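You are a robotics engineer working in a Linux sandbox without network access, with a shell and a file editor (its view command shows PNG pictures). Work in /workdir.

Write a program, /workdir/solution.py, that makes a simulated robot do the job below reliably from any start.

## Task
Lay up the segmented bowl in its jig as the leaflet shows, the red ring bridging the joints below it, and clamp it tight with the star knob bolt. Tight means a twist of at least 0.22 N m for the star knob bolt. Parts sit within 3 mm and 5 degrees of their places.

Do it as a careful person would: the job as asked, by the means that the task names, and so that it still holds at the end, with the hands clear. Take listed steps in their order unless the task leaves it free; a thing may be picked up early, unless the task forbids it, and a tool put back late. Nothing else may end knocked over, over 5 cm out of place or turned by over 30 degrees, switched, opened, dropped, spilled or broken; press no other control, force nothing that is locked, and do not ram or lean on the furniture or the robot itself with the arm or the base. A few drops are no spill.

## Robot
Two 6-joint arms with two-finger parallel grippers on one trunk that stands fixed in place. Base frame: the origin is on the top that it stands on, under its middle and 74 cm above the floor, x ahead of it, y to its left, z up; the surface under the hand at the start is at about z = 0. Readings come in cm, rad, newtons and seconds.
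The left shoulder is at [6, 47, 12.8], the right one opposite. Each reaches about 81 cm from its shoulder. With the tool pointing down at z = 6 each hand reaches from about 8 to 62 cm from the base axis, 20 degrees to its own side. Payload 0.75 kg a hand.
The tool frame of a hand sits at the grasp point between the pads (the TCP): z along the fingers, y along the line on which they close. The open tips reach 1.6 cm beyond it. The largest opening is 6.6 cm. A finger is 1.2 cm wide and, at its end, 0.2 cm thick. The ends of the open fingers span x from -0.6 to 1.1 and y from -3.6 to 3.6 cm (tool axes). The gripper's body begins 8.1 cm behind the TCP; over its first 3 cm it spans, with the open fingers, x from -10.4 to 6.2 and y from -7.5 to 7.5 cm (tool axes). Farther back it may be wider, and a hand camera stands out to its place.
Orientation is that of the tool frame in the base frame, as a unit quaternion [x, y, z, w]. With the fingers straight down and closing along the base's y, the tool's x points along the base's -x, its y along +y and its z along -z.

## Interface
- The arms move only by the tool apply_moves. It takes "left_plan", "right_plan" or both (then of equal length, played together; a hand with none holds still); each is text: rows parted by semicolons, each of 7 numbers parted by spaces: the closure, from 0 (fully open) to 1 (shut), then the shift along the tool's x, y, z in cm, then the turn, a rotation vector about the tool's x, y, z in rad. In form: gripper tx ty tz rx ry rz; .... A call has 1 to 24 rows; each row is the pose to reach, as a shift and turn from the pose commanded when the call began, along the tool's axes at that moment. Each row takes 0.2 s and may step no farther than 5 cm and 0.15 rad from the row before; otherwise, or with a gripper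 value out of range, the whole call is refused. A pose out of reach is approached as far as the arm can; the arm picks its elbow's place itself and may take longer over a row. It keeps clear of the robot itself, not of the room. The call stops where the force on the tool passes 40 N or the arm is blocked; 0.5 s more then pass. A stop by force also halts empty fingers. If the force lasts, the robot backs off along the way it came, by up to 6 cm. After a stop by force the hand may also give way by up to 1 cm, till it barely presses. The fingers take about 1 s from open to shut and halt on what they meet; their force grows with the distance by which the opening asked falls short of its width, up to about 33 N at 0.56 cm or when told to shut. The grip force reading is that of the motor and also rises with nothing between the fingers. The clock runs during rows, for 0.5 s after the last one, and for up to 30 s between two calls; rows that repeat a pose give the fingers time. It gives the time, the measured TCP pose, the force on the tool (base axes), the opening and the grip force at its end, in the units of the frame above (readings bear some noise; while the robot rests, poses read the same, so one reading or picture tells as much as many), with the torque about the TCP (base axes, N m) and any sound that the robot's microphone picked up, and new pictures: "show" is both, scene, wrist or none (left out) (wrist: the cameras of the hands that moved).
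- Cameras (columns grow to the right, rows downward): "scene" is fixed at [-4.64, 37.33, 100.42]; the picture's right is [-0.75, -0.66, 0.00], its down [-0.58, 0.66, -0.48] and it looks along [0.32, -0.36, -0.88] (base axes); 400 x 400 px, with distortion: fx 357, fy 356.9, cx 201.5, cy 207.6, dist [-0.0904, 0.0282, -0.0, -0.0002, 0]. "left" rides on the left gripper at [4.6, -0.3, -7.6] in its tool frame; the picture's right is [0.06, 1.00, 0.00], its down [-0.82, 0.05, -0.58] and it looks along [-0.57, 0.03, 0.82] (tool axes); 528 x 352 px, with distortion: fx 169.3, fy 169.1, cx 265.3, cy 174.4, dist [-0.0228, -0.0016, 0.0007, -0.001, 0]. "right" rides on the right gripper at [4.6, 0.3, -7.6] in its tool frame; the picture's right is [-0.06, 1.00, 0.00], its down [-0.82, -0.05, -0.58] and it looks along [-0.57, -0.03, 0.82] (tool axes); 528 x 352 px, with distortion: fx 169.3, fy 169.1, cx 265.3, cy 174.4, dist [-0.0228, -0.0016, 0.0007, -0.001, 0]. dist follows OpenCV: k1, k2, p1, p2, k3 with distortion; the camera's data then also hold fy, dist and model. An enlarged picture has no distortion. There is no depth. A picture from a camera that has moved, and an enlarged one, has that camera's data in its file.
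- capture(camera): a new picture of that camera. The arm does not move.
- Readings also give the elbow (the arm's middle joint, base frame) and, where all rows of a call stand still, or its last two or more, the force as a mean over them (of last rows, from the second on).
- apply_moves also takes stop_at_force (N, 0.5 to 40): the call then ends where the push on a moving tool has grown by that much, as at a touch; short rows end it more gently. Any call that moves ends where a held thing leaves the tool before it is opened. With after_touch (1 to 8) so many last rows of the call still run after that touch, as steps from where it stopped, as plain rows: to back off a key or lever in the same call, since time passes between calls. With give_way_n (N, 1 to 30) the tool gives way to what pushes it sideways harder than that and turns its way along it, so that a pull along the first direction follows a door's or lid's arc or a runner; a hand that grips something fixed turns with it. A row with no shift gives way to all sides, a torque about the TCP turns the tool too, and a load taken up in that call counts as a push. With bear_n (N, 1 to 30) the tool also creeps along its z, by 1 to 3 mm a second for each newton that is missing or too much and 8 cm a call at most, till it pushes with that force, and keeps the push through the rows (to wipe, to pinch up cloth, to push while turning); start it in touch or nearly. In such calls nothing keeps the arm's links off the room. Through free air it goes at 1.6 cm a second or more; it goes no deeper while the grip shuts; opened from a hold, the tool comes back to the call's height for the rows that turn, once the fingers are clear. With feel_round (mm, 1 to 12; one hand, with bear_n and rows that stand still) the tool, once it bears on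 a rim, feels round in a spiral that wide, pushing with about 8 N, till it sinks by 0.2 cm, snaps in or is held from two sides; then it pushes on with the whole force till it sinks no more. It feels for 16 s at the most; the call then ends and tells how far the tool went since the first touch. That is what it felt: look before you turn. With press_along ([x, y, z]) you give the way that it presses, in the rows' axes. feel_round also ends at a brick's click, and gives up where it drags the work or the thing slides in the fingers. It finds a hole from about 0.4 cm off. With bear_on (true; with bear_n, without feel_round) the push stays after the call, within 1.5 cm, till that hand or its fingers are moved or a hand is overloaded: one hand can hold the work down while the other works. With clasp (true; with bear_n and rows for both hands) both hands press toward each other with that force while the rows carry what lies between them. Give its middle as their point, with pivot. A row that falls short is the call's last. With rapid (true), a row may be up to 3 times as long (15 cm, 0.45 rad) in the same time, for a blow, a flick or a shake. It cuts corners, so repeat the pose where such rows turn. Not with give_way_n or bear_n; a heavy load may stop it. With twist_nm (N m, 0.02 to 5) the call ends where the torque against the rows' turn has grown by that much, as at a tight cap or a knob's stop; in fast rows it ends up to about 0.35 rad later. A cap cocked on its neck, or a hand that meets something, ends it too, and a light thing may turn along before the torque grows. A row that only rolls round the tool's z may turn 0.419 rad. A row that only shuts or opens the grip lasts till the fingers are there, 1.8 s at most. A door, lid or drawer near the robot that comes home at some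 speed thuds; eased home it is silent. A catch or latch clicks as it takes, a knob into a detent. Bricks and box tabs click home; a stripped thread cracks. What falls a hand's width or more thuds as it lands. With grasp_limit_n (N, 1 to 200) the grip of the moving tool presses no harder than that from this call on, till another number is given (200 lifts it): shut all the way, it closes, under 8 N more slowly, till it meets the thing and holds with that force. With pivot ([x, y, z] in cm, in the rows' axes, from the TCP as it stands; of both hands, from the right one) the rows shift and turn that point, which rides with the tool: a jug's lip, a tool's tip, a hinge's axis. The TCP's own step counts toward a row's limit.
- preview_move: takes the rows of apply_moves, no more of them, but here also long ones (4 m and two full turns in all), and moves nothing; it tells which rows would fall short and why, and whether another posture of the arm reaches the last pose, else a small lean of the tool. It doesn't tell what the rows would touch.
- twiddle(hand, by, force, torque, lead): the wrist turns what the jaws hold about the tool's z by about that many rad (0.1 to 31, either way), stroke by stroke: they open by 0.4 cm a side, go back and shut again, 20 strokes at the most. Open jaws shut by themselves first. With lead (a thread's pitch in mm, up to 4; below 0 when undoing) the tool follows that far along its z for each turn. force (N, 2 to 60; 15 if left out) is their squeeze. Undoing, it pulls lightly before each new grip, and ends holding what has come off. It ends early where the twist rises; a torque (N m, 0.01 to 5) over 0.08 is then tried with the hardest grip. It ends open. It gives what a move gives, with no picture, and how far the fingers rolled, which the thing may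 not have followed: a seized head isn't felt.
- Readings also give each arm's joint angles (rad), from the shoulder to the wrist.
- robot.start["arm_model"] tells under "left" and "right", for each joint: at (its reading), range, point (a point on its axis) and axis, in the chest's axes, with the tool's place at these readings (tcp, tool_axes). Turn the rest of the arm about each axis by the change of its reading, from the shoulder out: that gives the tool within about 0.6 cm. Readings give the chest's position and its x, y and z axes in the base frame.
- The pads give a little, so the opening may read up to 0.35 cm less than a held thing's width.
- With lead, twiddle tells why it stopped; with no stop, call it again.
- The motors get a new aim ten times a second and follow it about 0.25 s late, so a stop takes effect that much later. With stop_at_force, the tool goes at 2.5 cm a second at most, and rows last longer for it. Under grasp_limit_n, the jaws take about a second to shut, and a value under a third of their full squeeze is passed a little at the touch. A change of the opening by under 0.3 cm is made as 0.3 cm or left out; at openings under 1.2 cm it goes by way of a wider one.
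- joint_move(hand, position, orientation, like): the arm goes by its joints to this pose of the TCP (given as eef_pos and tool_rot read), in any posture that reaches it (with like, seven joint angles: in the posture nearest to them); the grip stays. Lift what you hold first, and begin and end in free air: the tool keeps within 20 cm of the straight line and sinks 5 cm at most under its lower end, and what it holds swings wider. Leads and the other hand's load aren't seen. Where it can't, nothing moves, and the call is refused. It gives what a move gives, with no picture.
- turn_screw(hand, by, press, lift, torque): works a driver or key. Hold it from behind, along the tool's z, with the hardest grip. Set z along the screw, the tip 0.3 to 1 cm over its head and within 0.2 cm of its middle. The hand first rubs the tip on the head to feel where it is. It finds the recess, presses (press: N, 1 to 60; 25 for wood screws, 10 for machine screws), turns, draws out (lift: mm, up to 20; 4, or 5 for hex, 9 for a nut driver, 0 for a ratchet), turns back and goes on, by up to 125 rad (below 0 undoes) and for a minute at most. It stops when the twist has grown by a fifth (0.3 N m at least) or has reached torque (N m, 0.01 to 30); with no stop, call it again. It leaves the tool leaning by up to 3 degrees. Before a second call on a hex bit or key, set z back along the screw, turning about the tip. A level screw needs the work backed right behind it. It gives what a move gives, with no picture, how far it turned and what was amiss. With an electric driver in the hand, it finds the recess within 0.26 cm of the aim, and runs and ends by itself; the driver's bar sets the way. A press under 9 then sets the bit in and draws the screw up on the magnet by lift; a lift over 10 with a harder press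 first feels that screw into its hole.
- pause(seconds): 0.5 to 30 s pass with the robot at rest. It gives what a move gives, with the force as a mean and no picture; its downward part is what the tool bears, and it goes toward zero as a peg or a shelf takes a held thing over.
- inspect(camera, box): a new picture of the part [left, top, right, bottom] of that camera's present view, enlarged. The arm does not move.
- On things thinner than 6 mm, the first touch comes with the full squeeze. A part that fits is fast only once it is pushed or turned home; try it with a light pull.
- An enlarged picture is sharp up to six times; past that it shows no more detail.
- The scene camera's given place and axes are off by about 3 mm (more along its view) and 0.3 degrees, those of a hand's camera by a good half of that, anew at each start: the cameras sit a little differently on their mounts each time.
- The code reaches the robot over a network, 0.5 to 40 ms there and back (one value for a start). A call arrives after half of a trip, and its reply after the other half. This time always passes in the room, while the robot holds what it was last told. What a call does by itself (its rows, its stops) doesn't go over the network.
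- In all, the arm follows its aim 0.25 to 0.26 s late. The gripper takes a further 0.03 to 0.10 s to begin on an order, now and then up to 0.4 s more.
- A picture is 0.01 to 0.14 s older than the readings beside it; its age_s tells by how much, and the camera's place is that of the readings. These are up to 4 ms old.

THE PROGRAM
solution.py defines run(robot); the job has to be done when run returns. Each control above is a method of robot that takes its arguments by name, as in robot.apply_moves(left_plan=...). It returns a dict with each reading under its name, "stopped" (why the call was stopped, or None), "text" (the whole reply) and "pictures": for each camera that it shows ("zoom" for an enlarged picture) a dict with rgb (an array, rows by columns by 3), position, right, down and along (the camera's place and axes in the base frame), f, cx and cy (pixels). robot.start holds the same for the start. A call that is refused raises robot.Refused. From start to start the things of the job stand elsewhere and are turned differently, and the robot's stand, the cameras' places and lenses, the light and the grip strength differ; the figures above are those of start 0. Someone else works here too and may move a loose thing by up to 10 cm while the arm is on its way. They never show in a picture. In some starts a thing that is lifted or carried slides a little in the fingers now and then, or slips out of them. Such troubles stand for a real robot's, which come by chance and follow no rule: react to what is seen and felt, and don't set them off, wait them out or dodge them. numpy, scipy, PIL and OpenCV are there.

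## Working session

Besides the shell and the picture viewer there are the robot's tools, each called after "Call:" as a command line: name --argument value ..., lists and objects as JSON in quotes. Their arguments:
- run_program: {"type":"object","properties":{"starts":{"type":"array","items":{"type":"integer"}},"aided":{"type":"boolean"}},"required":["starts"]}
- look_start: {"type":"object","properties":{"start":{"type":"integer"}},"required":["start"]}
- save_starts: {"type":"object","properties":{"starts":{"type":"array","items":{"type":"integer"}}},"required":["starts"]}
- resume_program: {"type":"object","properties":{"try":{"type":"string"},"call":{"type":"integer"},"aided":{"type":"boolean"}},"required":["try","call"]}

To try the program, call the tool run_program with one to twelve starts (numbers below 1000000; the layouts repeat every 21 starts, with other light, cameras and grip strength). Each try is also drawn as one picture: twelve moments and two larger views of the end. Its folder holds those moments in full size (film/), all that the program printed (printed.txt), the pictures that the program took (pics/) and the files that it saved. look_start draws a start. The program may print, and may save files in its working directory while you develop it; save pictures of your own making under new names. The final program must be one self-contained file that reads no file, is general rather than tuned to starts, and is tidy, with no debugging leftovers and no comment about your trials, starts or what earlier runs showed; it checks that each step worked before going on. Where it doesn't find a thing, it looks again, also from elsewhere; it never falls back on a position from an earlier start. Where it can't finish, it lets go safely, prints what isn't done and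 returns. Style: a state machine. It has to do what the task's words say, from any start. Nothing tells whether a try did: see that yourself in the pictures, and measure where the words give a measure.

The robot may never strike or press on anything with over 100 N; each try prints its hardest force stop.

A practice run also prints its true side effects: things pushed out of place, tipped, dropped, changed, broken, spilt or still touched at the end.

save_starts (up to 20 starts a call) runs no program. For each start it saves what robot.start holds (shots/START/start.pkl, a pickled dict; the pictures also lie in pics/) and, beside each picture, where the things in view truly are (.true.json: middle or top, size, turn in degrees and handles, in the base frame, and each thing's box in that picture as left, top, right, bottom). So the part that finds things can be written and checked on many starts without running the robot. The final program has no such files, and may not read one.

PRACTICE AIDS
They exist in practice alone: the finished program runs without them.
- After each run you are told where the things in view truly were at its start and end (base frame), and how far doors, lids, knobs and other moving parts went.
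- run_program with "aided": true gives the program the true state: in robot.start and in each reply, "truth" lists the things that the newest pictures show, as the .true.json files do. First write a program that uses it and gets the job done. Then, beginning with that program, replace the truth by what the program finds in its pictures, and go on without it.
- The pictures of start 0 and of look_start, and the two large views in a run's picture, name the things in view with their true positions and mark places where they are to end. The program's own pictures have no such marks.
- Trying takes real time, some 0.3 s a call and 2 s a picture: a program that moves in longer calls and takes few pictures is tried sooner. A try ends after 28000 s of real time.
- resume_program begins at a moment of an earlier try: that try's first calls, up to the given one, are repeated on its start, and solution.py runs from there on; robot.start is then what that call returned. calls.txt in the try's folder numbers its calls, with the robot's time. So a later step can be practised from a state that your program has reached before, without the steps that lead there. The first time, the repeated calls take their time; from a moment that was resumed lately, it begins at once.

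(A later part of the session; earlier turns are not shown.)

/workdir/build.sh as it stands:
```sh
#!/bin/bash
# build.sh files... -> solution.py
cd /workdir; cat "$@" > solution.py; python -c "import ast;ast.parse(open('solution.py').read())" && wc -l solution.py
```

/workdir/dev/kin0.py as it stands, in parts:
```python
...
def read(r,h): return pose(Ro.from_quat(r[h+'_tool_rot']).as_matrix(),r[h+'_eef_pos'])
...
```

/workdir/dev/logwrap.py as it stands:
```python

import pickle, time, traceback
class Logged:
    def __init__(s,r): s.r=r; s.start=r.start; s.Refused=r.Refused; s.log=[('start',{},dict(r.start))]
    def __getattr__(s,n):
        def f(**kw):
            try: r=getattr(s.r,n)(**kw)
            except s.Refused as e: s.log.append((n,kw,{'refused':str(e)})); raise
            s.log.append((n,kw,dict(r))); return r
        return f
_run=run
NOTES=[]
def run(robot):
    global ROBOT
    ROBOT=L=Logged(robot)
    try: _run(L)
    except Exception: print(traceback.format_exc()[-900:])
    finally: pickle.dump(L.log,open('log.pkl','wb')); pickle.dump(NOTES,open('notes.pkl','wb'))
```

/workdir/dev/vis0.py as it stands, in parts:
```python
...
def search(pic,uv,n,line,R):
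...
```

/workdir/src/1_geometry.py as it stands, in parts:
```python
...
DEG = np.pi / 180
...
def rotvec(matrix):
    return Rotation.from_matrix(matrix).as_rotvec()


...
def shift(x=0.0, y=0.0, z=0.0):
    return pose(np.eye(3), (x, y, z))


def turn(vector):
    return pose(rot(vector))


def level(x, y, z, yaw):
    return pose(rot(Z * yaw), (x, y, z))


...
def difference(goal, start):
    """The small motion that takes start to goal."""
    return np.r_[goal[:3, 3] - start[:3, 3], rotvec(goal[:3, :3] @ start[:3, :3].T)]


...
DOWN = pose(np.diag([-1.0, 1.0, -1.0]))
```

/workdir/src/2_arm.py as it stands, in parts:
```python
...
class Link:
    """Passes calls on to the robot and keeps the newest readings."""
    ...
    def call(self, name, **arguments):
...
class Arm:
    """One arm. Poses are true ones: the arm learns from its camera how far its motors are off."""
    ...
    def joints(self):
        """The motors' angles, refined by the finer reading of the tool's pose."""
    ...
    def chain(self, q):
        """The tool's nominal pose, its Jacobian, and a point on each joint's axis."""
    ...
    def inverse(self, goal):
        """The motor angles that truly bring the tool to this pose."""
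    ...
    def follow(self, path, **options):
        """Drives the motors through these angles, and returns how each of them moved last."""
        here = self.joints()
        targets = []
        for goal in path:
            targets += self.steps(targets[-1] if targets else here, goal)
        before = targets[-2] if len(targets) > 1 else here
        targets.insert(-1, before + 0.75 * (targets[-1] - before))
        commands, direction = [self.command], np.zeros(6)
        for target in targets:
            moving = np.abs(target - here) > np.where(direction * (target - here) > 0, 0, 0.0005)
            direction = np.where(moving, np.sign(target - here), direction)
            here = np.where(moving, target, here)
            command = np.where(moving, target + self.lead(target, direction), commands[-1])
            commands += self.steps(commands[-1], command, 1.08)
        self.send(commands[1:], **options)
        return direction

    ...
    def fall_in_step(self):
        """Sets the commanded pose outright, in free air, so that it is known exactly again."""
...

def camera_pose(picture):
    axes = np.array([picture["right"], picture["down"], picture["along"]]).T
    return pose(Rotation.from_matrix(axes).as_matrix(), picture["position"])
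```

```bash
cd /workdir && cat runs/008_start1/printed.txt; cat > dev/common.py <<'E'
import glob,pickle,json,sys,time
for f in sorted(glob.glob('/workdir/src/*.py')): exec(compile(open(f).read(),f,'exec'))
np.set_printoptions(precision=2,suppress=True,linewidth=200)
def tile(ims,cols,name='a',size=None):
    h=max(i.shape[0] for i in ims); w=max(i.shape[1] for i in ims)
    ims=[np.pad(i,((0,h-i.shape[0]),(0,w-i.shape[1]),(0,0))) for i in ims]; ims+=[ims[0]*0]*(-len(ims)%cols)
    im=np.vstack([np.hstack(ims[i:i+cols]) for i in range(0,len(ims),cols)])
    if size: im=cv2.resize(im,None,fx=size,fy=size,interpolation=cv2.INTER_AREA)
    cv2.imwrite(f'/workdir/v/{name}.png',im[:,:,::-1])
def load(p): return pickle.load(open(sorted(glob.glob('/workdir/runs/'+p+'/log.pkl'))[-1],'rb'))
E
cd dev; python -c "
from common import *
L=load('008*'); ims=[p['rgb'] for n,k,r in L[1:] for p in r.get('pictures',{}).values()]
print([i.shape[:2] for i in ims]); tile(ims,5,size=.7)
for i,h,q,m,c,d in pickle.load(open('../runs/008_start1/notes.pkl','rb')): print(h,(q-m)*1e3,(c-m)*1e3)
"
```

```text
[(400, 400), (400, 400), (400, 400), (400, 400), (400, 400), (400, 400), (400, 400), (400, 400), (400, 400), (352, 528), (352, 528), (354, 528), (352, 528), (352, 528), (352, 528), (352, 528), (352, 528), (354, 528), (352, 528), (352, 528), (352, 528)]
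left [ 1.47 -0.51  1.78 -0.89  0.45  1.13] [  3.87 -12.49   0.13  -3.29  -2.75   3.23]
right [ 4.59  0.03  3.97 -1.69 -2.09  3.21] [  2.19 -11.94   2.33  -2.18   1.11   1.11]
left [-0.86  0.79 -2.23  2.64  4.59 -1.53] [ -3.26  -4.17 -17.93   0.24   1.57  -3.63]
left [-0.97 -3.14  1.43 -2.17 -7.15 -1.7 ] [-3.71 -7.91  0.56  0.23 -8.33  0.85]
left [-3.88  4.38 -9.13 -1.45  6.15 -6.2 ] [ -0.89 -21.96  -9.86   0.35   9.22  -8.91]
left [ 4.51 -3.01  3.81 -1.67 -1.99  3.55] [  1.38 -21.71   1.02  -4.43   3.61  -1.56]
left [-4.44 -0.92 -2.38  1.91  2.34 -0.67] [ -5.77 -16.72  -3.63  -1.51   7.14  -4.37]
left [-6.42  4.95  0.96  0.87  1.16 -4.71] [-4.98 -7.04 -1.23  1.82  6.9  -2.84]
right [-5.34 -0.34 -1.95  1.58  0.1  -1.69] [ -2.94  -5.31 -17.65   1.08  -3.1    0.41]
right [ 4.55 -1.53  0.04 -3.   -0.42 -2.43] [ 4.82 -6.75  0.05 -0.6  -3.58 -3.25]
right [-3.62  0.47 -4.49  2.2   3.62 -1.73] [ -4.18 -25.65  -4.9   -0.47   5.85  -0.31]
right [-1.66 -2.39  3.21  2.16  2.74  1.12] [  0.43 -22.44   1.35   3.36   6.55   1.85]
right [-5.5   4.96 -4.74  2.66  2.91 -3.25] [ -4.08 -11.93  -5.3    4.73   7.81  -2.07]
right [ 7.13  4.46 -5.74 -3.39  2.67  6.89] [ 5.12 -6.28 -8.19 -0.26  8.74  5.1 ]
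```

View /workdir/v/a.png

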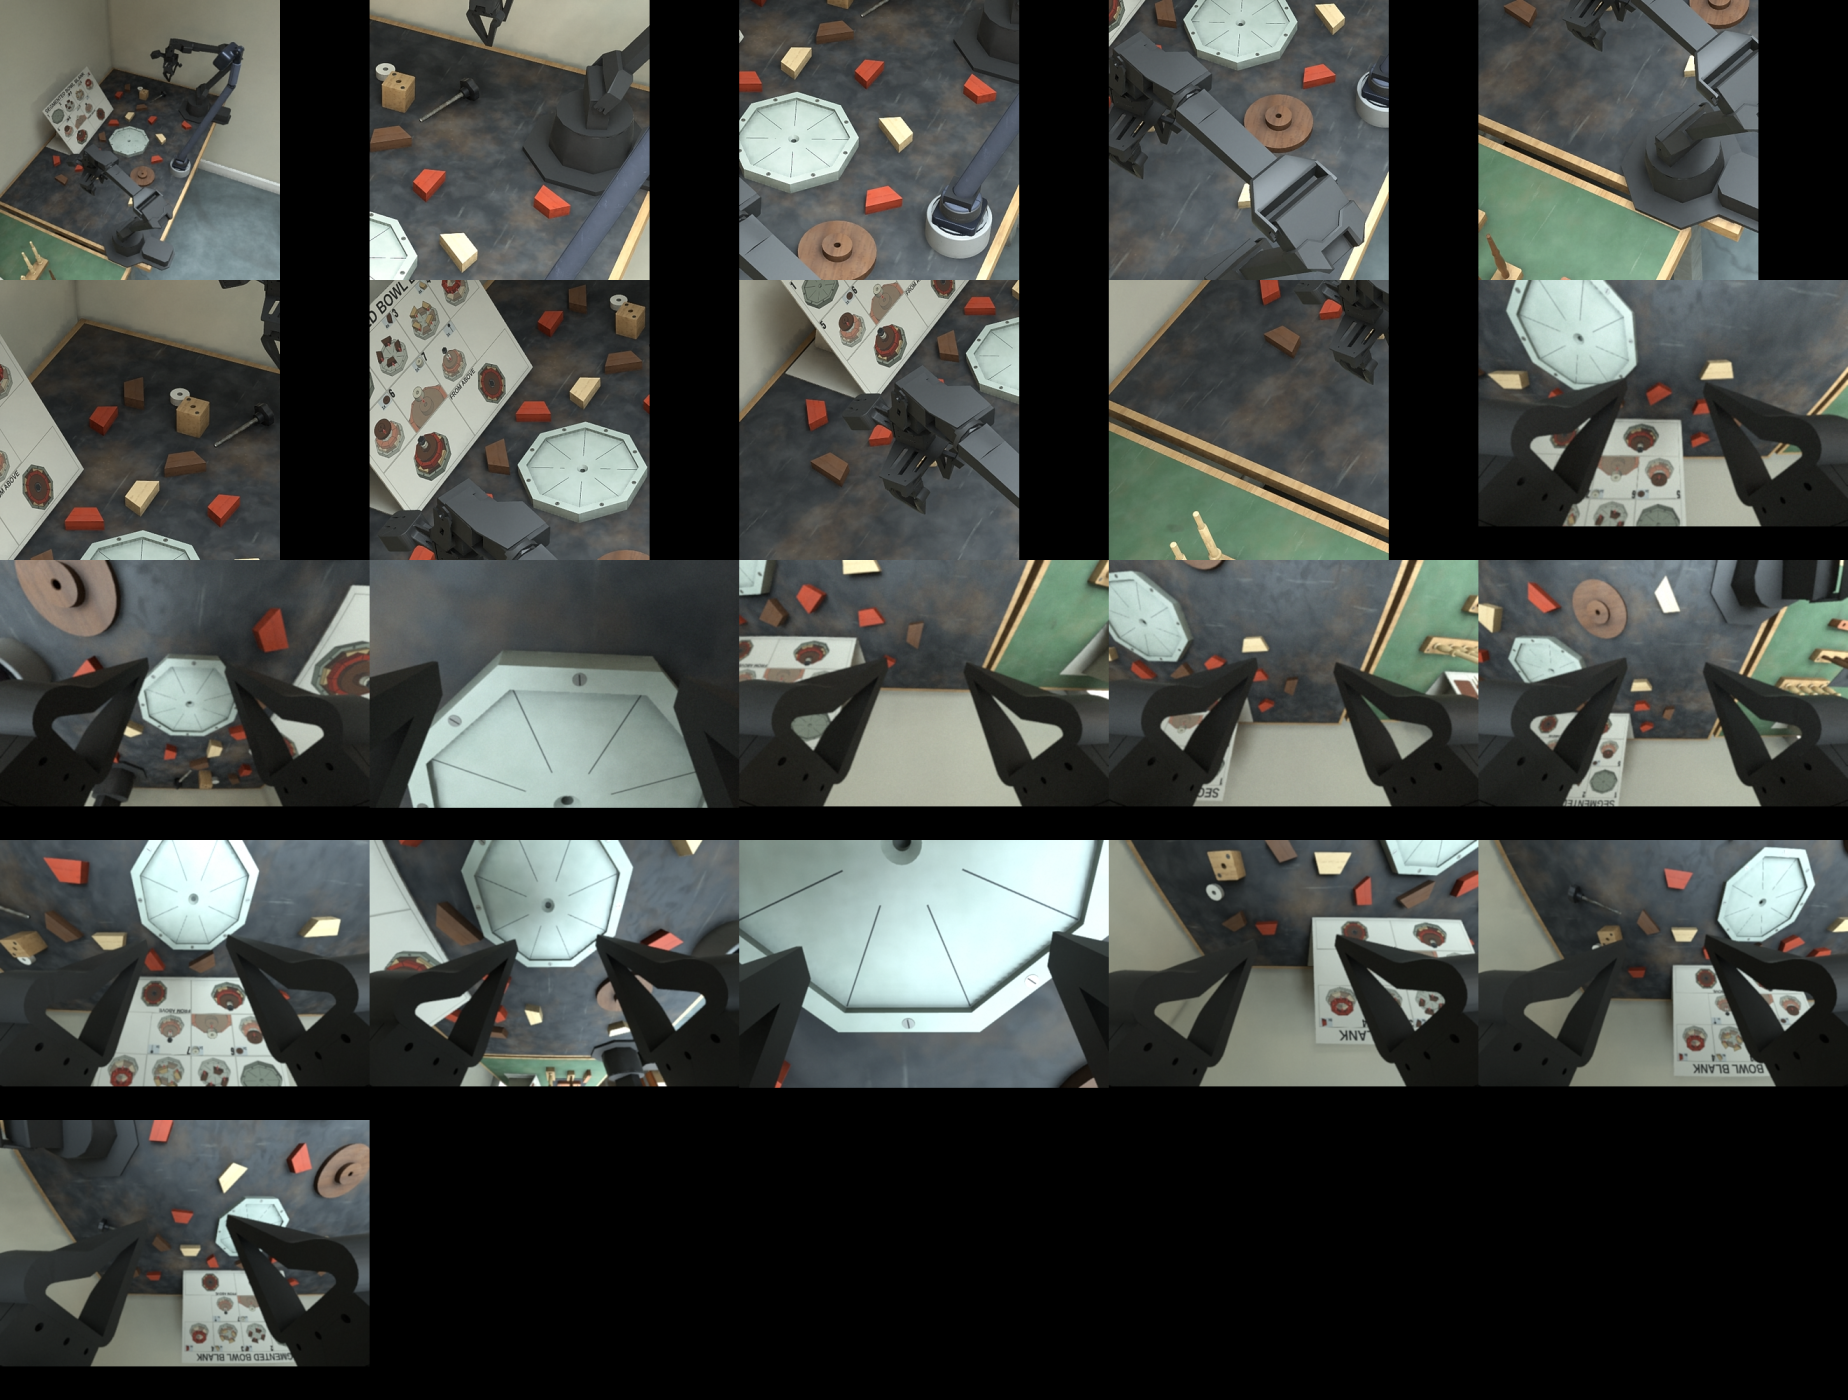

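```bash
cd /workdir && python - <<'E'
s=open('src/2_arm.py').read()
s=s.replace('''        before = targets[-2] if len(targets) > 1 else here
        targets.insert(-1, before + 0.75 * (targets[-1] - before))
        commands, direction = [self.command], np.zeros(6)
        for target in targets:
''','''        commands, direction = [self.command], np.zeros(6)
        for target in ease([here] + targets):
''')
s=s.replace('''def camera_pose(picture):''','''def ease(path):
    """Retimes a path so that it slows down toward its end."""
    left = np.r_[0, 0.06, 0.24, 0.6, 1.2, np.arange(2, len(path))]
    times = len(path) - 1 - left[left < len(path) - 1][::-1]
    return np.array([np.interp(times, np.arange(len(path)), angles) for angles in np.transpose(path)]).T


def camera_pose(picture):''')
open('src/2_arm.py','w').write(s)
E
cat > dev/e6.py <<'E'
def run(robot):
    link=Link(robot); A={h:Arm(link,h) for h in('left','right')}; rng=np.random.default_rng(0)
    def go(a,T,tag):
        q=a.inverse(T); d=a.follow([q]); m=a.joints(); link.call('pause',seconds=0.5); NOTES.append(('f',tag,a.name,q,m,a.joints(),a.command.copy(),d))
    def D(x,y,z,yaw=0,tilt=0): return level(x,y,z,yaw*DEG)@DOWN@turn(Y*tilt*DEG)
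    for a in A.values(): a.fall_in_step(); go(a,D(22,-41*a.side,24),'park')
    a=A['right']
    for i in range(10):
        T=D(rng.uniform(25,40),rng.uniform(-40,-8),14,rng.uniform(-90,90),rng.uniform(-15,15)); go(a,T,'long')
        go(a,shift(0,0,-6)@T,'down'); go(a,shift(*rng.normal(0,.2,3)+[0,0,-6])@T,'small')
    for az in(20,100,115):
        T=D(32,-8,22,az,-67); go(a,T,'hlong')
        for k in range(3): T=shift(0,0,-2)@T; go(a,T,'hdown'); T=shift(*rng.normal(0,.2,3))@T; go(a,T,'hsmall')
    go(a,D(28,-14,14,0),'long')
    def probe(tag,poses):
        o=inv(a.chain(a.command)[0]); rows=';'.join(' '.join(f'{v:.4f}' for v in np.r_[.3,(o@T)[:3,3],rotvec((o@T)[:3,:3])]) for T in poses)
        try: t=link.call('preview_move',right_plan=rows)['text']
        except Trouble as e: t=str(e)
        NOTES.append(('p',tag,poses,t))
    for yaw in range(-90,181,45):
        for tilt in(0,20,-20):
            for z in (2.5,10):
                probe(('front',yaw,tilt,z),[D(x,0,z,yaw,tilt) for x in range(27,3,-1)])
        probe(('side',yaw,0,2.5),[D(5,-y,2.5,yaw) for y in range(27,3,-1)])
        probe(('left',yaw,0,2.5),[D(x,7,2.5,yaw) for x in range(27,3,-1)])
        probe(('base',yaw,0,2.5),[D(6+r*.7,-47+r*.7,2.5,yaw) for r in range(30,6,-1)])
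E
./build.sh src/1_geometry.py src/2_arm.py dev/e6.py dev/logwrap.py
```

```text
405 solution.py
```

Call:
run_program --starts '[1]'

```text
start 1: the program ran to its end; ended at 161 s after 175 calls; force stops 0; side effects: none; picture: runs/009_start1/film.png
truly, at the start (base frame, cm): dark segment middle [49.9, 29.9, 1.0], turned 78.0 degrees; pale segment middle [16.5, -16.1, 1.0], turned 51.0 degrees; dark segment middle [46.1, -3.8, 1.0], turned -144.0 degrees; pale segment middle [36.3, 19.8, 1.0], turned 5.0 degrees; dark segment middle [37.1, -35.5, 1.0], turned 126.0 degrees; pale segment middle [12.0, 26.9, 1.0], turned 120.0 degrees; dark segment middle [52.9, -49.3, 1.0], turned -153.0 degrees; pale segment middle [40.1, -25.3, 1.0], turned 180.0 degrees; red segment middle [7.6, -31.2, 1.0], turned -117.0 degrees; red segment middle [42.5, 7.1, 1.0], turned 37.0 degrees; red segment middle [13.3, -0.9, 1.0], turned 131.0 degrees; red segment middle [26.9, -27.8, 1.0], turned 173.0 degrees; red segment middle [59.3, 20.5, 1.0], turned 39.0 degrees; red segment middle [54.7, -40.6, 1.0], turned -177.0 degrees; red segment middle [45.7, -16.8, 1.0], turned 114.0 degrees; red segment middle [46.1, 19.3, 1.0], turned 10.0 degrees
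truly, at the end (base frame, cm): dark segment middle [49.9, 29.9, 1.0], turned 78.0 degrees; pale segment middle [16.5, -16.1, 1.0], turned 51.0 degrees; dark segment middle [46.1, -3.8, 1.0], turned -144.0 degrees; pale segment middle [36.3, 19.8, 1.0], turned 5.0 degrees; dark segment middle [37.1, -35.5, 1.0], turned 126.0 degrees; pale segment middle [12.0, 26.9, 1.0], turned 120.0 degrees; dark segment middle [52.9, -49.3, 1.0], turned -153.0 degrees; pale segment middle [40.1, -25.3, 1.0], turned 180.0 degrees; red segment middle [7.6, -31.2, 1.0], turned -117.0 degrees; red segment middle [42.5, 7.1, 1.0], turned 37.0 degrees; red segment middle [13.3, -0.9, 1.0], turned 131.0 degrees; red segment middle [26.9, -27.8, 1.0], turned 173.0 degrees; red segment middle [59.3, 20.5, 1.0], turned 39.0 degrees; red segment middle [54.7, -40.6, 1.0], turned -177.0 degrees; red segment middle [45.7, -16.8, 1.0], turned 114.0 degrees; red segment middle [46.1, 19.3, 1.0], turned 10.0 degrees
```

```bash
cd /workdir/dev; cat ../runs/009_start1/printed.txt; python -c "
from common import *
import re
np.set_printoptions(precision=1)
N=pickle.load(open('../runs/009_start1/notes.pkl','rb'))
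for tag in('long','down','small','hlong','hdown','hsmall'):
    R=[n for n in N if n[0]=='f' and n[1]==tag]
    e=np.array([n[3]-n[4] for n in R])*1e3; d=np.array([n[7] for n in R]); e2=np.array([n[5]-n[4] for n in R])*1e3
    print(tag,len(R),'mean',e.mean(0),'along',(e*d).mean(0),'sd',e.std(0),'creep',np.sqrt((e2**2).mean(0)))
print([n[3][3:] for n in N if n[1]=='hlong'])
P=[n for n in N if n[0]=='p']; print(P[0][3][:600]); print(P[8][3][:300])
for n in P:
    m=re.search(r'rows? (\d+)',n[3]); print(n[1],(28 if n[1][0]!='b' else 31)-int(m.group(1)) if m else n[3][:40],end='; ')
"
```

```text
long 11 mean [ 0.4  0.1  1.1 -1.1 -0.8  0.5] along [-0.1  0.1 -0.5 -0.  -1.2  2.3] sd [1.6 1.7 1.9 2.  2.7 2.8] creep [0.4 0.4 0.6 0.6 1.2 1.2]
down 10 mean [ 0.7 -0.9  0.3 -0.4 -0.5  0.1] along [-0.3 -0.9  0.3 -0.2  0.5 -0.8] sd [1.8 2.2 2.1 2.3 1.7 4.1] creep [0.1 0.4 0.8 0.2 0.9 0.2]
small 10 mean [ 0.2 -2.1  0.6 -0.3 -0.2  0.7] along [ 0.1  0.8 -1.4 -0.1 -0.9  0.1] sd [1.1 1.8 2.7 1.5 2.9 4.1] creep [0.2 0.6 0.9 0.4 0.4 0.2]
hlong 3 mean [ 0.3 -0.4  3.3  2.2 -2.  -1.6] along [-0.8 -2.  -3.3  1.8 -2.   1.9] sd [0.8 2.9 2.8 3.2 1.8 2.6] creep [0.1 0.3 0.8 0.7 0.3 0.3]
hdown 9 mean [ 0.4  1.5 -1.3  1.5  1.4  2. ] along [-0.2  1.5 -1.3  1.5 -1.1 -1.4] sd [1.4 1.6 2.6 2.9 1.3 3. ] creep [0.1 0.9 0.4 0.5 0.4 2.5]
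hsmall 9 mean [-0.2 -0.2  1.6  1.4  2.   2.1] along [-0.1 -0.1 -1.8  1.   0.2  0.8] sd [1.4 1.6 2.9 3.4 2.  2.1] creep [0.1 0.4 0.6 0.2 0.3 0.2]
[array([-1.4,  0.9,  1.8]), array([ 1.3,  1. , -1.8]), array([ 1.2,  1.3, -1.9])]
right hand would fall short: row 12, 13, 14, 15, 16, 17, 18, 19, 20, 21, 22, 23, 24 (row 12: the arm would meet the robot's body; short by 1.0 cm and 0.0 rad; no clear posture reaches the last pose from here)
right hand would fall short: row 14, 15, 16, 17, 18, 19, 20, 21, 22, 23, 24 (row 14: the arm would meet the robot's body; short by 0.4 cm and 0.0 rad; no clear posture reaches the last pose from here)
('front', -90, 0, 2.5) 16; ('front', -90, 0, 10) 16; ('front', -90, 20, 2.5) 15; ('front', -90, 20, 10) 15; ('front', -90, -20, 2.5) 18; ('front', -90, -20, 10) 18; ('side', -90, 0, 2.5) 27; ('left', -90, 0, 2.5) 18; ('base', -90, 0, 2.5) 14; ('front', -45, 0, 2.5) 16; ('front', -45, 0, 10) 16; ('front', -45, 20, 2.5) 10; ('front', -45, 20, 10) 10; ('front', -45, -20, 2.5) 22; ('front', -45, -20, 10) 22; ('side', -45, 0, 2.5) 27; ('left', -45, 0, 2.5) 18; ('base', -45, 0, 2.5) 14; ('front', 0, 0, 2.5) 16; ('front', 0, 0, 10) 16; ('front', 0, 20, 2.5) 9; ('front', 0, 20, 10) 9; ('front', 0, -20, 2.5) 23; ('front', 0, -20, 10) 23; ('side', 0, 0, 2.5) 27; ('left', 0, 0, 2.5) 18; ('base', 0, 0, 2.5) 14; ('front', 45, 0, 2.5) 16; ('front', 45, 0, 10) 16; ('front', 45, 20, 2.5) 13; ('front', 45, 20, 10) 13; ('front', 45, -20, 2.5) 20; ('front', 45, -20, 10) 20; ('side', 45, 0, 2.5) 27; ('left', 45, 0, 2.5) 18; ('base', 45, 0, 2.5) 10; ('front', 90, 0, 2.5) 16; ('front', 90, 0, 10) 16; ('front', 90, 20, 2.5) 18; ('front', 90, 20, 10) 18; ('front', 90, -20, 2.5) 15; ('front', 90, -20, 10) 15; ('side', 90, 0, 2.5) 27; ('left', 90, 0, 2.5) 18; ('base', 90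, 0, 2.5) 14; ('front', 135, 0, 2.5) 16; ('front', 135, 0, 10) 16; ('front', 135, 20, 2.5) 22; ('front', 135, 20, 10) 22; ('front', 135, -20, 2.5) 10; ('front', 135, -20, 10) 10; ('side', 135, 0, 2.5) 27; ('left', 135, 0, 2.5) 18; ('base', 135, 0, 2.5) 14; ('front', 180, 0, 2.5) 16; ('front', 180, 0, 10) 16; ('front', 180, 20, 2.5) 27; ('front', 180, 20, 10) 27; ('front', 180, -20, 2.5) 9; ('front', 180, -20, 10) 9; ('side', 180, 0, 2.5) 27; ('left', 180, 0, 2.5) 18; ('base', 180, 0, 2.5) 14; 
```

```bash
cd /workdir/dev; python -c "
from common import *
import re
N=pickle.load(open('../runs/009_start1/notes.pkl','rb'))
for n in N:
    if n[0]=='p' and (n[1][0]!='front' and n[1][1] in(0,45) or n[1][1:3]==(180,20)): print(n[1],re.sub(r'(\d+), (\d+, )+',r'\1..',n[3]))
for s in range(20):
    tr=json.load(open(f'../shots/{s}/pics/000_scene.true.json'))['things']
    print(s,[(round(t['centre'][0]),round(t['centre'][1])) for t in tr if t['centre'][0]<15.5],end='; ')
"
```

```text
('side', 0, 0, 2.5) right hand would fall short: row 1..24 (row 1: the arm would meet the robot's body; short by 8.6 cm and 0.0 rad; no clear posture reaches the last pose from here)
('left', 0, 0, 2.5) right hand would fall short: row 10..24 (row 10: the arm would meet the robot's body; short by 0.6 cm and 0.0 rad; no clear posture reaches the last pose from here)
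('base', 0, 0, 2.5) right hand would fall short: row 14..24 (row 14: the arm would meet the robot's body; short by 1.0 cm and 0.0 rad; no clear posture reaches the last pose from here)
('side', 45, 0, 2.5) right hand would fall short: row 1..24 (row 1: the arm would meet the robot's body; short by 8.6 cm and 0.227 rad; no clear posture reaches the last pose from here)
('left', 45, 0, 2.5) right hand would fall short: row 10..24 (row 10: the arm would meet the robot's body; short by 0.7 cm and 0.0 rad; no clear posture reaches the last pose from here)
('base', 45, 0, 2.5) right hand would fall short: row 18..24 (row 18: the arm would meet the robot's body; short by 0.9 cm and 0.0 rad; no clear posture reaches the last pose from here)
('front', 180, 20, 2.5) right hand would fall short: row 1..24 (row 1: joint 6 at its end (1 is at the shoulder); short by 7.9 cm and 1.292 rad; no clear posture reaches the last pose from here)
('front', 180, 20, 10) right hand would fall short: row 1..24 (row 1: joint 6 at its end (1 is at the shoulder); short by 6.1 cm and 1.292 rad; no clear posture reaches the last pose from here)
0 [(12, 6)]; 1 [(12, 27), (8, -31), (13, -1)]; 2 [(6, 23), (12, -3), (7, -27), (15, -14)]; 3 [(8, -33), (13, 2)]; 4 [(7, -32), (10, 8), (7, -23), (10, -3)]; 5 [(15, -3), (7, -26), (15, -23), (15, -13), (12, 32)]; 6 [(8, 25), (13, -28), (15, 1)]; 7 [(3, 18), (7, -24), (11, 26), (11, 7), (11, -11)]; 8 [(14, 24), (14, -12), (13, 11), (11, -24)]; 9 [(13, -12), (15, 19), (9, 26)]; 10 [(15, 31)]; 11 [(15, 12)]; 12 [(15, 24), (14, -29), (12, -5)]; 13 [(15, 24), (14, 7), (8, -27), (15, -2)]; 14 [(13, -6)]; 15 [(10, -15), (11, -7)]; 16 [(15, -3), (9, -30)]; 17 [(10, 13), (5, 21), (11, -8)]; 18 [(10, 16)]; 19 [(8, -30), (14, 2), (14, -11)]; 
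```

```bash
cd /workdir; cat > dev/e7.py <<'E'
def run(robot):
    link=Link(robot); A={h:Arm(link,h) for h in('left','right')}
    def D(x,y,z,yaw=0,tilt=0): return level(x,y,z,0)@turn(Y*tilt*DEG)@turn(Z*yaw*DEG)@DOWN
    for a in A.values(): a.fall_in_step(); a.follow([a.inverse(D(22,-41*a.side,24))])
    a=A['right']; a.follow([a.inverse(D(28,-20,14,45))])
    def probe(tag,poses):
        o=inv(a.chain(a.command)[0]); rows=';'.join(' '.join(f'{v:.4f}' for v in np.r_[.3,(o@T)[:3,3],rotvec((o@T)[:3,:3])]) for T in poses)
        try: t=link.call('preview_move',right_plan=rows)['text']
        except Trouble as e: t=str(e)
        NOTES.append(('p',tag,poses,t))
    for yaw,tilt,z in[(0,0,2.5),(90,0,2.5),(45,0,2.5),(-45,0,2.5),(0,0,10),(0,0,25),(0,0,35),(0,20,2.5),(0,35,2.5),(90,20,2.5),(170,35,2.5),(0,50,2.5)]:
        for y in(-44,-38,-33,-28,-23,-18,-12,-6):
            probe((yaw,tilt,z,y),[D(x,y,z,yaw,tilt) for x in range(23,-1,-1)])
E
./build.sh src/1_geometry.py src/2_arm.py dev/e7.py dev/logwrap.py
```

```text
392 solution.py
```

Call:
run_program --starts '[7]'

```text
start 7: the program ran to its end; ended at 13 s after 101 calls; force stops 0; side effects: none; picture: runs/010_start7/film.png
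truly, at the start (base frame, cm): dark segment middle [3.3, 17.5, 1.0], turned -162.0 degrees; pale segment middle [7.0, -24.0, 1.0], turned -174.0 degrees; dark segment middle [11.0, 26.2, 1.0], turned 80.0 degrees; pale segment middle [26.3, 22.9, 1.0], turned 23.0 degrees; dark segment middle [31.2, -25.9, 1.0], turned -160.0 degrees; pale segment middle [21.4, 39.8, 1.0], turned 19.0 degrees; dark segment middle [41.7, -23.1, 1.0], turned 70.0 degrees; pale segment middle [31.9, -43.8, 1.0], turned -170.0 degrees; red segment middle [22.2, -30.0, 1.0], turned -14.0 degrees; red segment middle [37.0, 15.5, 1.0], turned -55.0 degrees; red segment middle [10.9, 7.0, 1.0], turned -13.0 degrees; red segment middle [40.1, -5.0, 1.0], turned -53.0 degrees; red segment middle [47.1, 35.5, 1.0], turned -78.0 degrees; red segment middle [19.5, -39.6, 1.0], turned -47.0 degrees; red segment middle [10.8, -11.3, 1.0], turned 77.0 degrees; red segment middle [36.9, 23.2, 1.0], turned -89.0 degrees
truly, at the end (base frame, cm): dark segment middle [3.3, 17.5, 1.0], turned -162.0 degrees; pale segment middle [7.0, -24.0, 1.0], turned -174.0 degrees; dark segment middle [11.0, 26.2, 1.0], turned 80.0 degrees; pale segment middle [26.3, 22.9, 1.0], turned 23.0 degrees; dark segment middle [31.2, -25.9, 1.0], turned -160.0 degrees; pale segment middle [21.4, 39.8, 1.0], turned 19.0 degrees; dark segment middle [41.7, -23.1, 1.0], turned 70.0 degrees; red segment middle [22.2, -30.0, 1.0], turned -14.0 degrees; red segment middle [37.0, 15.5, 1.0], turned -55.0 degrees; red segment middle [10.9, 7.0, 1.0], turned -13.0 degrees; red segment middle [40.1, -5.0, 1.0], turned -53.0 degrees; red segment middle [47.1, 35.5, 1.0], turned -78.0 degrees; red segment middle [19.5, -39.6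, 1.0], turned -47.0 degrees; red segment middle [10.8, -11.3, 1.0], turned 77.0 degrees; red segment middle [36.9, 23.2, 1.0], turned -89.0 degrees; bowl foot middle [38.7, 49.1, 1.4], turned 117.0 degrees
```

```bash
cd /workdir/dev; cat ../runs/010*/printed.txt; python -c "
from common import *
import re
N=pickle.load(open('../runs/010_start7/notes.pkl','rb'))
print(' '*14,[n[1][3] for n in N[:8]])
for i in range(0,len(N),8):
    o=[]
    for n in N[i:i+8]:
        m=re.search(r'\(row (\d+): (.*?);',n[3]); o.append(f'{24-int(m.group(1))}'+('' if 'body' in m.group(2) else m.group(2)[:9]) if m else 'ok')
    print(n[1][:3],o)
"
```

```text
               [-44, -38, -33, -28, -23, -18, -12, -6]
(0, 0, 2.5) ['19', '19', '16', '10', '11', '12', '13', '15']
(90, 0, 2.5) ['22', '21', '9', '10', '11', '12', '13', '15']
(45, 0, 2.5) ['22', '15', '12', '10', '11', '12', '13', '15']
(-45, 0, 2.5) ['22', '21', '16', '10', '11', '12', '13', '15']
(0, 0, 10) ['17', '16', '9', '10', '11', '12', '13', '15']
(0, 0, 25) ['6', '7', '9', '10', '11', '12', '13', '15']
(0, 0, 35) ['11joint 5 a', '7', '9', '10', '11', '12', '13', '23joint 5 a']
(0, 20, 2.5) ['17', '17', '14', '3', '4', '5', '7', '8']
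(0, 35, 2.5) ['17', '17', '13', 'ok', 'ok', '1', '2', '5']
(90, 20, 2.5) ['20', '19', '2', '3', '4', '5', '7', '8']
(170, 35, 2.5) ['17', '17', '13', 'ok', 'ok', '0', '2', '4']
(0, 50, 2.5) ['17', '17', '12', 'ok', 'ok', 'ok', 'ok', '5']
```

```bash
cd /workdir/dev
python -c "
from common import *
np.set_printoptions(precision=1)
N=pickle.load(open('../runs/009_start1/notes.pkl','rb'))
class F: start=load('009*')[0][2]
a=Arm(Link(F),'right')
for n in N[2:45]:
    if n[0]=='f' and 'long' not in n[1]: print(n[1][:2],n[7].astype(int),(n[3]-n[4])*1e3,difference(a.chain(n[3])[0],a.chain(n[4])[0])[:3]*10)
"
```

```text
do [ 1  1  1 -1 -1  1] [-0.2  1.7 -0.7 -2.4 -0.3  1.1] [ 0.5 -0.2 -0.3]
sm [ 1 -1 -1 -1  1  1] [-0.3 -2.2  0.7 -0.7  1.8 -3.1] [-0.2 -0.5  0.6]
do [-1  1  1 -1 -1  1] [ 1.4 -4.2  5.4 -2.7 -3.   5.6] [-0.7 -0.5  0.2]
sm [-1 -1  1 -1 -1 -1] [-0.9 -1.1 -0.6 -0.3  2.1  1.6] [ 0.1 -0.4  0.6]
do [ 0  1  1  0 -1  1] [-0.1 -0.  -2.1 -0.8  0.3 -6.5] [0.7 0.1 0.5]
sm [ 1  1 -1 -1  1 -1] [ 0.4 -2.1  0.3 -1.2  1.4  1.9] [-0.2 -0.2  0.6]
do [ 1  1  1  1 -1 -1] [ 1.6 -1.4 -1.3  0.2  0.4 -2.1] [-0.2  0.7  0.8]
sm [-1 -1  1  0 -1 -1] [ 0.9 -0.3 -3.6 -0.3  3.8  0.2] [0.1 0.5 1.1]
do [ 0  1  1  1 -1  1] [ 3.7  0.6 -1.5 -1.4  1.1  3.8] [-0.7  1.1  0.2]
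sm [ 1  1 -1 -1  1  1] [-0.8 -2.3  1.9  2.9 -1.1 -3. ] [-0.4 -0.1  0.4]
do [ 0  1  1 -1 -1  1] [-2.8 -3.2  1.4  1.   2.9 -6.3] [-0.1 -1.2  0.9]
sm [-1 -1 -1 -1  1 -1] [-0.8 -6.6  6.1  0.6 -5.5 -4.3] [-0.4 -0.6  0.5]
do [ 1  1  1  1 -1 -1] [-1.3 -3.4  1.5 -2.8 -2.6  5.4] [ 0.6 -0.8  0.6]
sm [ 1  1 -1 -1  1  1] [ 2.7  0.7 -2.6 -3.2  2.  10.2] [0.1 0.4 0.4]
do [-1  1  1  1 -1 -1] [ 2.1  2.8 -1.2  1.4 -0.6  2.3] [-0.5  1.1 -0.9]
sm [-1 -1  0  1  1 -1] [ 1.5 -1.7  0.  -1.5 -4.2  3. ] [0.4 0.8 0.7]
do [ 1  1  1 -1 -1  1] [ 0.7  0.5  0.5 -1.6 -1.6 -1.3] [ 0.1  0.2 -0.3]
sm [-1 -1  1 -1  1 -1] [-0.  -3.1  0.4  1.1 -0.1  3. ] [-0.1  0.1  1.1]
do [ 0  1  1 -1 -1 -1] [ 2.3 -1.9  1.2  4.9 -1.8 -0.7] [-0.7  1.3  0.3]
sm [ 1  1 -1  1 -1 -1] [-0.5 -2.8  3.6  0.  -2.7 -2.2] [-0.4 -0.5 -0. ]
hd [-1  1  1 -1 -1  1] [ 1.1 -0.8  0.4  5.1  1.8 -3.1] [-0.5 -0.5 -0.3]
hs [ 1  0 -1  1  1 -1] [ 0.3 -0.5  1.1 -3.5  2.8  4.7] [ 0.2 -0.4  0.5]
hd [ 0  1  1 -1 -1  1] [-3.1 -0.3  0.2 -1.   2.1  4.5] [ 1.4 -1.1  0.3]
hs [ 1  1 -1 -1  1  1] [ 1.6 -2.6  5.3 -1.6  3.7  1.1] [-0.6 -1.4 -0.2]
hd [ 1  1  1 -1  1  1] [ 1.6  0.2  2.8 -3.7  1.6  1.4] [-0.6 -0.2 -0.5]
hs [ 1  1 -1  1  1 -1] [-0.6 -1.4  1.8  0.4 -1.4 -0.6] [-0.  -0.5 -0.2]
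hd [ 1  1  1  1 -1 -1] [-0.6  1.5 -1.8 -0.2  1.9  3.1] [0.3 0.1 0. ]
hs [-1  1 -1 -1  1  1] [-0.6  0.1 -0.3 -2.1  0.8  3.5] [ 0.1 -0.3 -0.2]
hd [-1  1  1  1 -1 -1] [ 0.9  1.7  1.9  6.   2.1 -3. ] [-0.7  0.5 -0.4]
hs [-1  1  1  1  1 -1] [ 1.2  0.9 -0.9  4.8  1.   1.5] [-0.2  0.8  0.7]
hd [ 1  1  1  1 -1 -1] [ 1.1  3.8 -4.6  1.2 -0.4  5.6] [ 0.8  1.1 -0.1]
```

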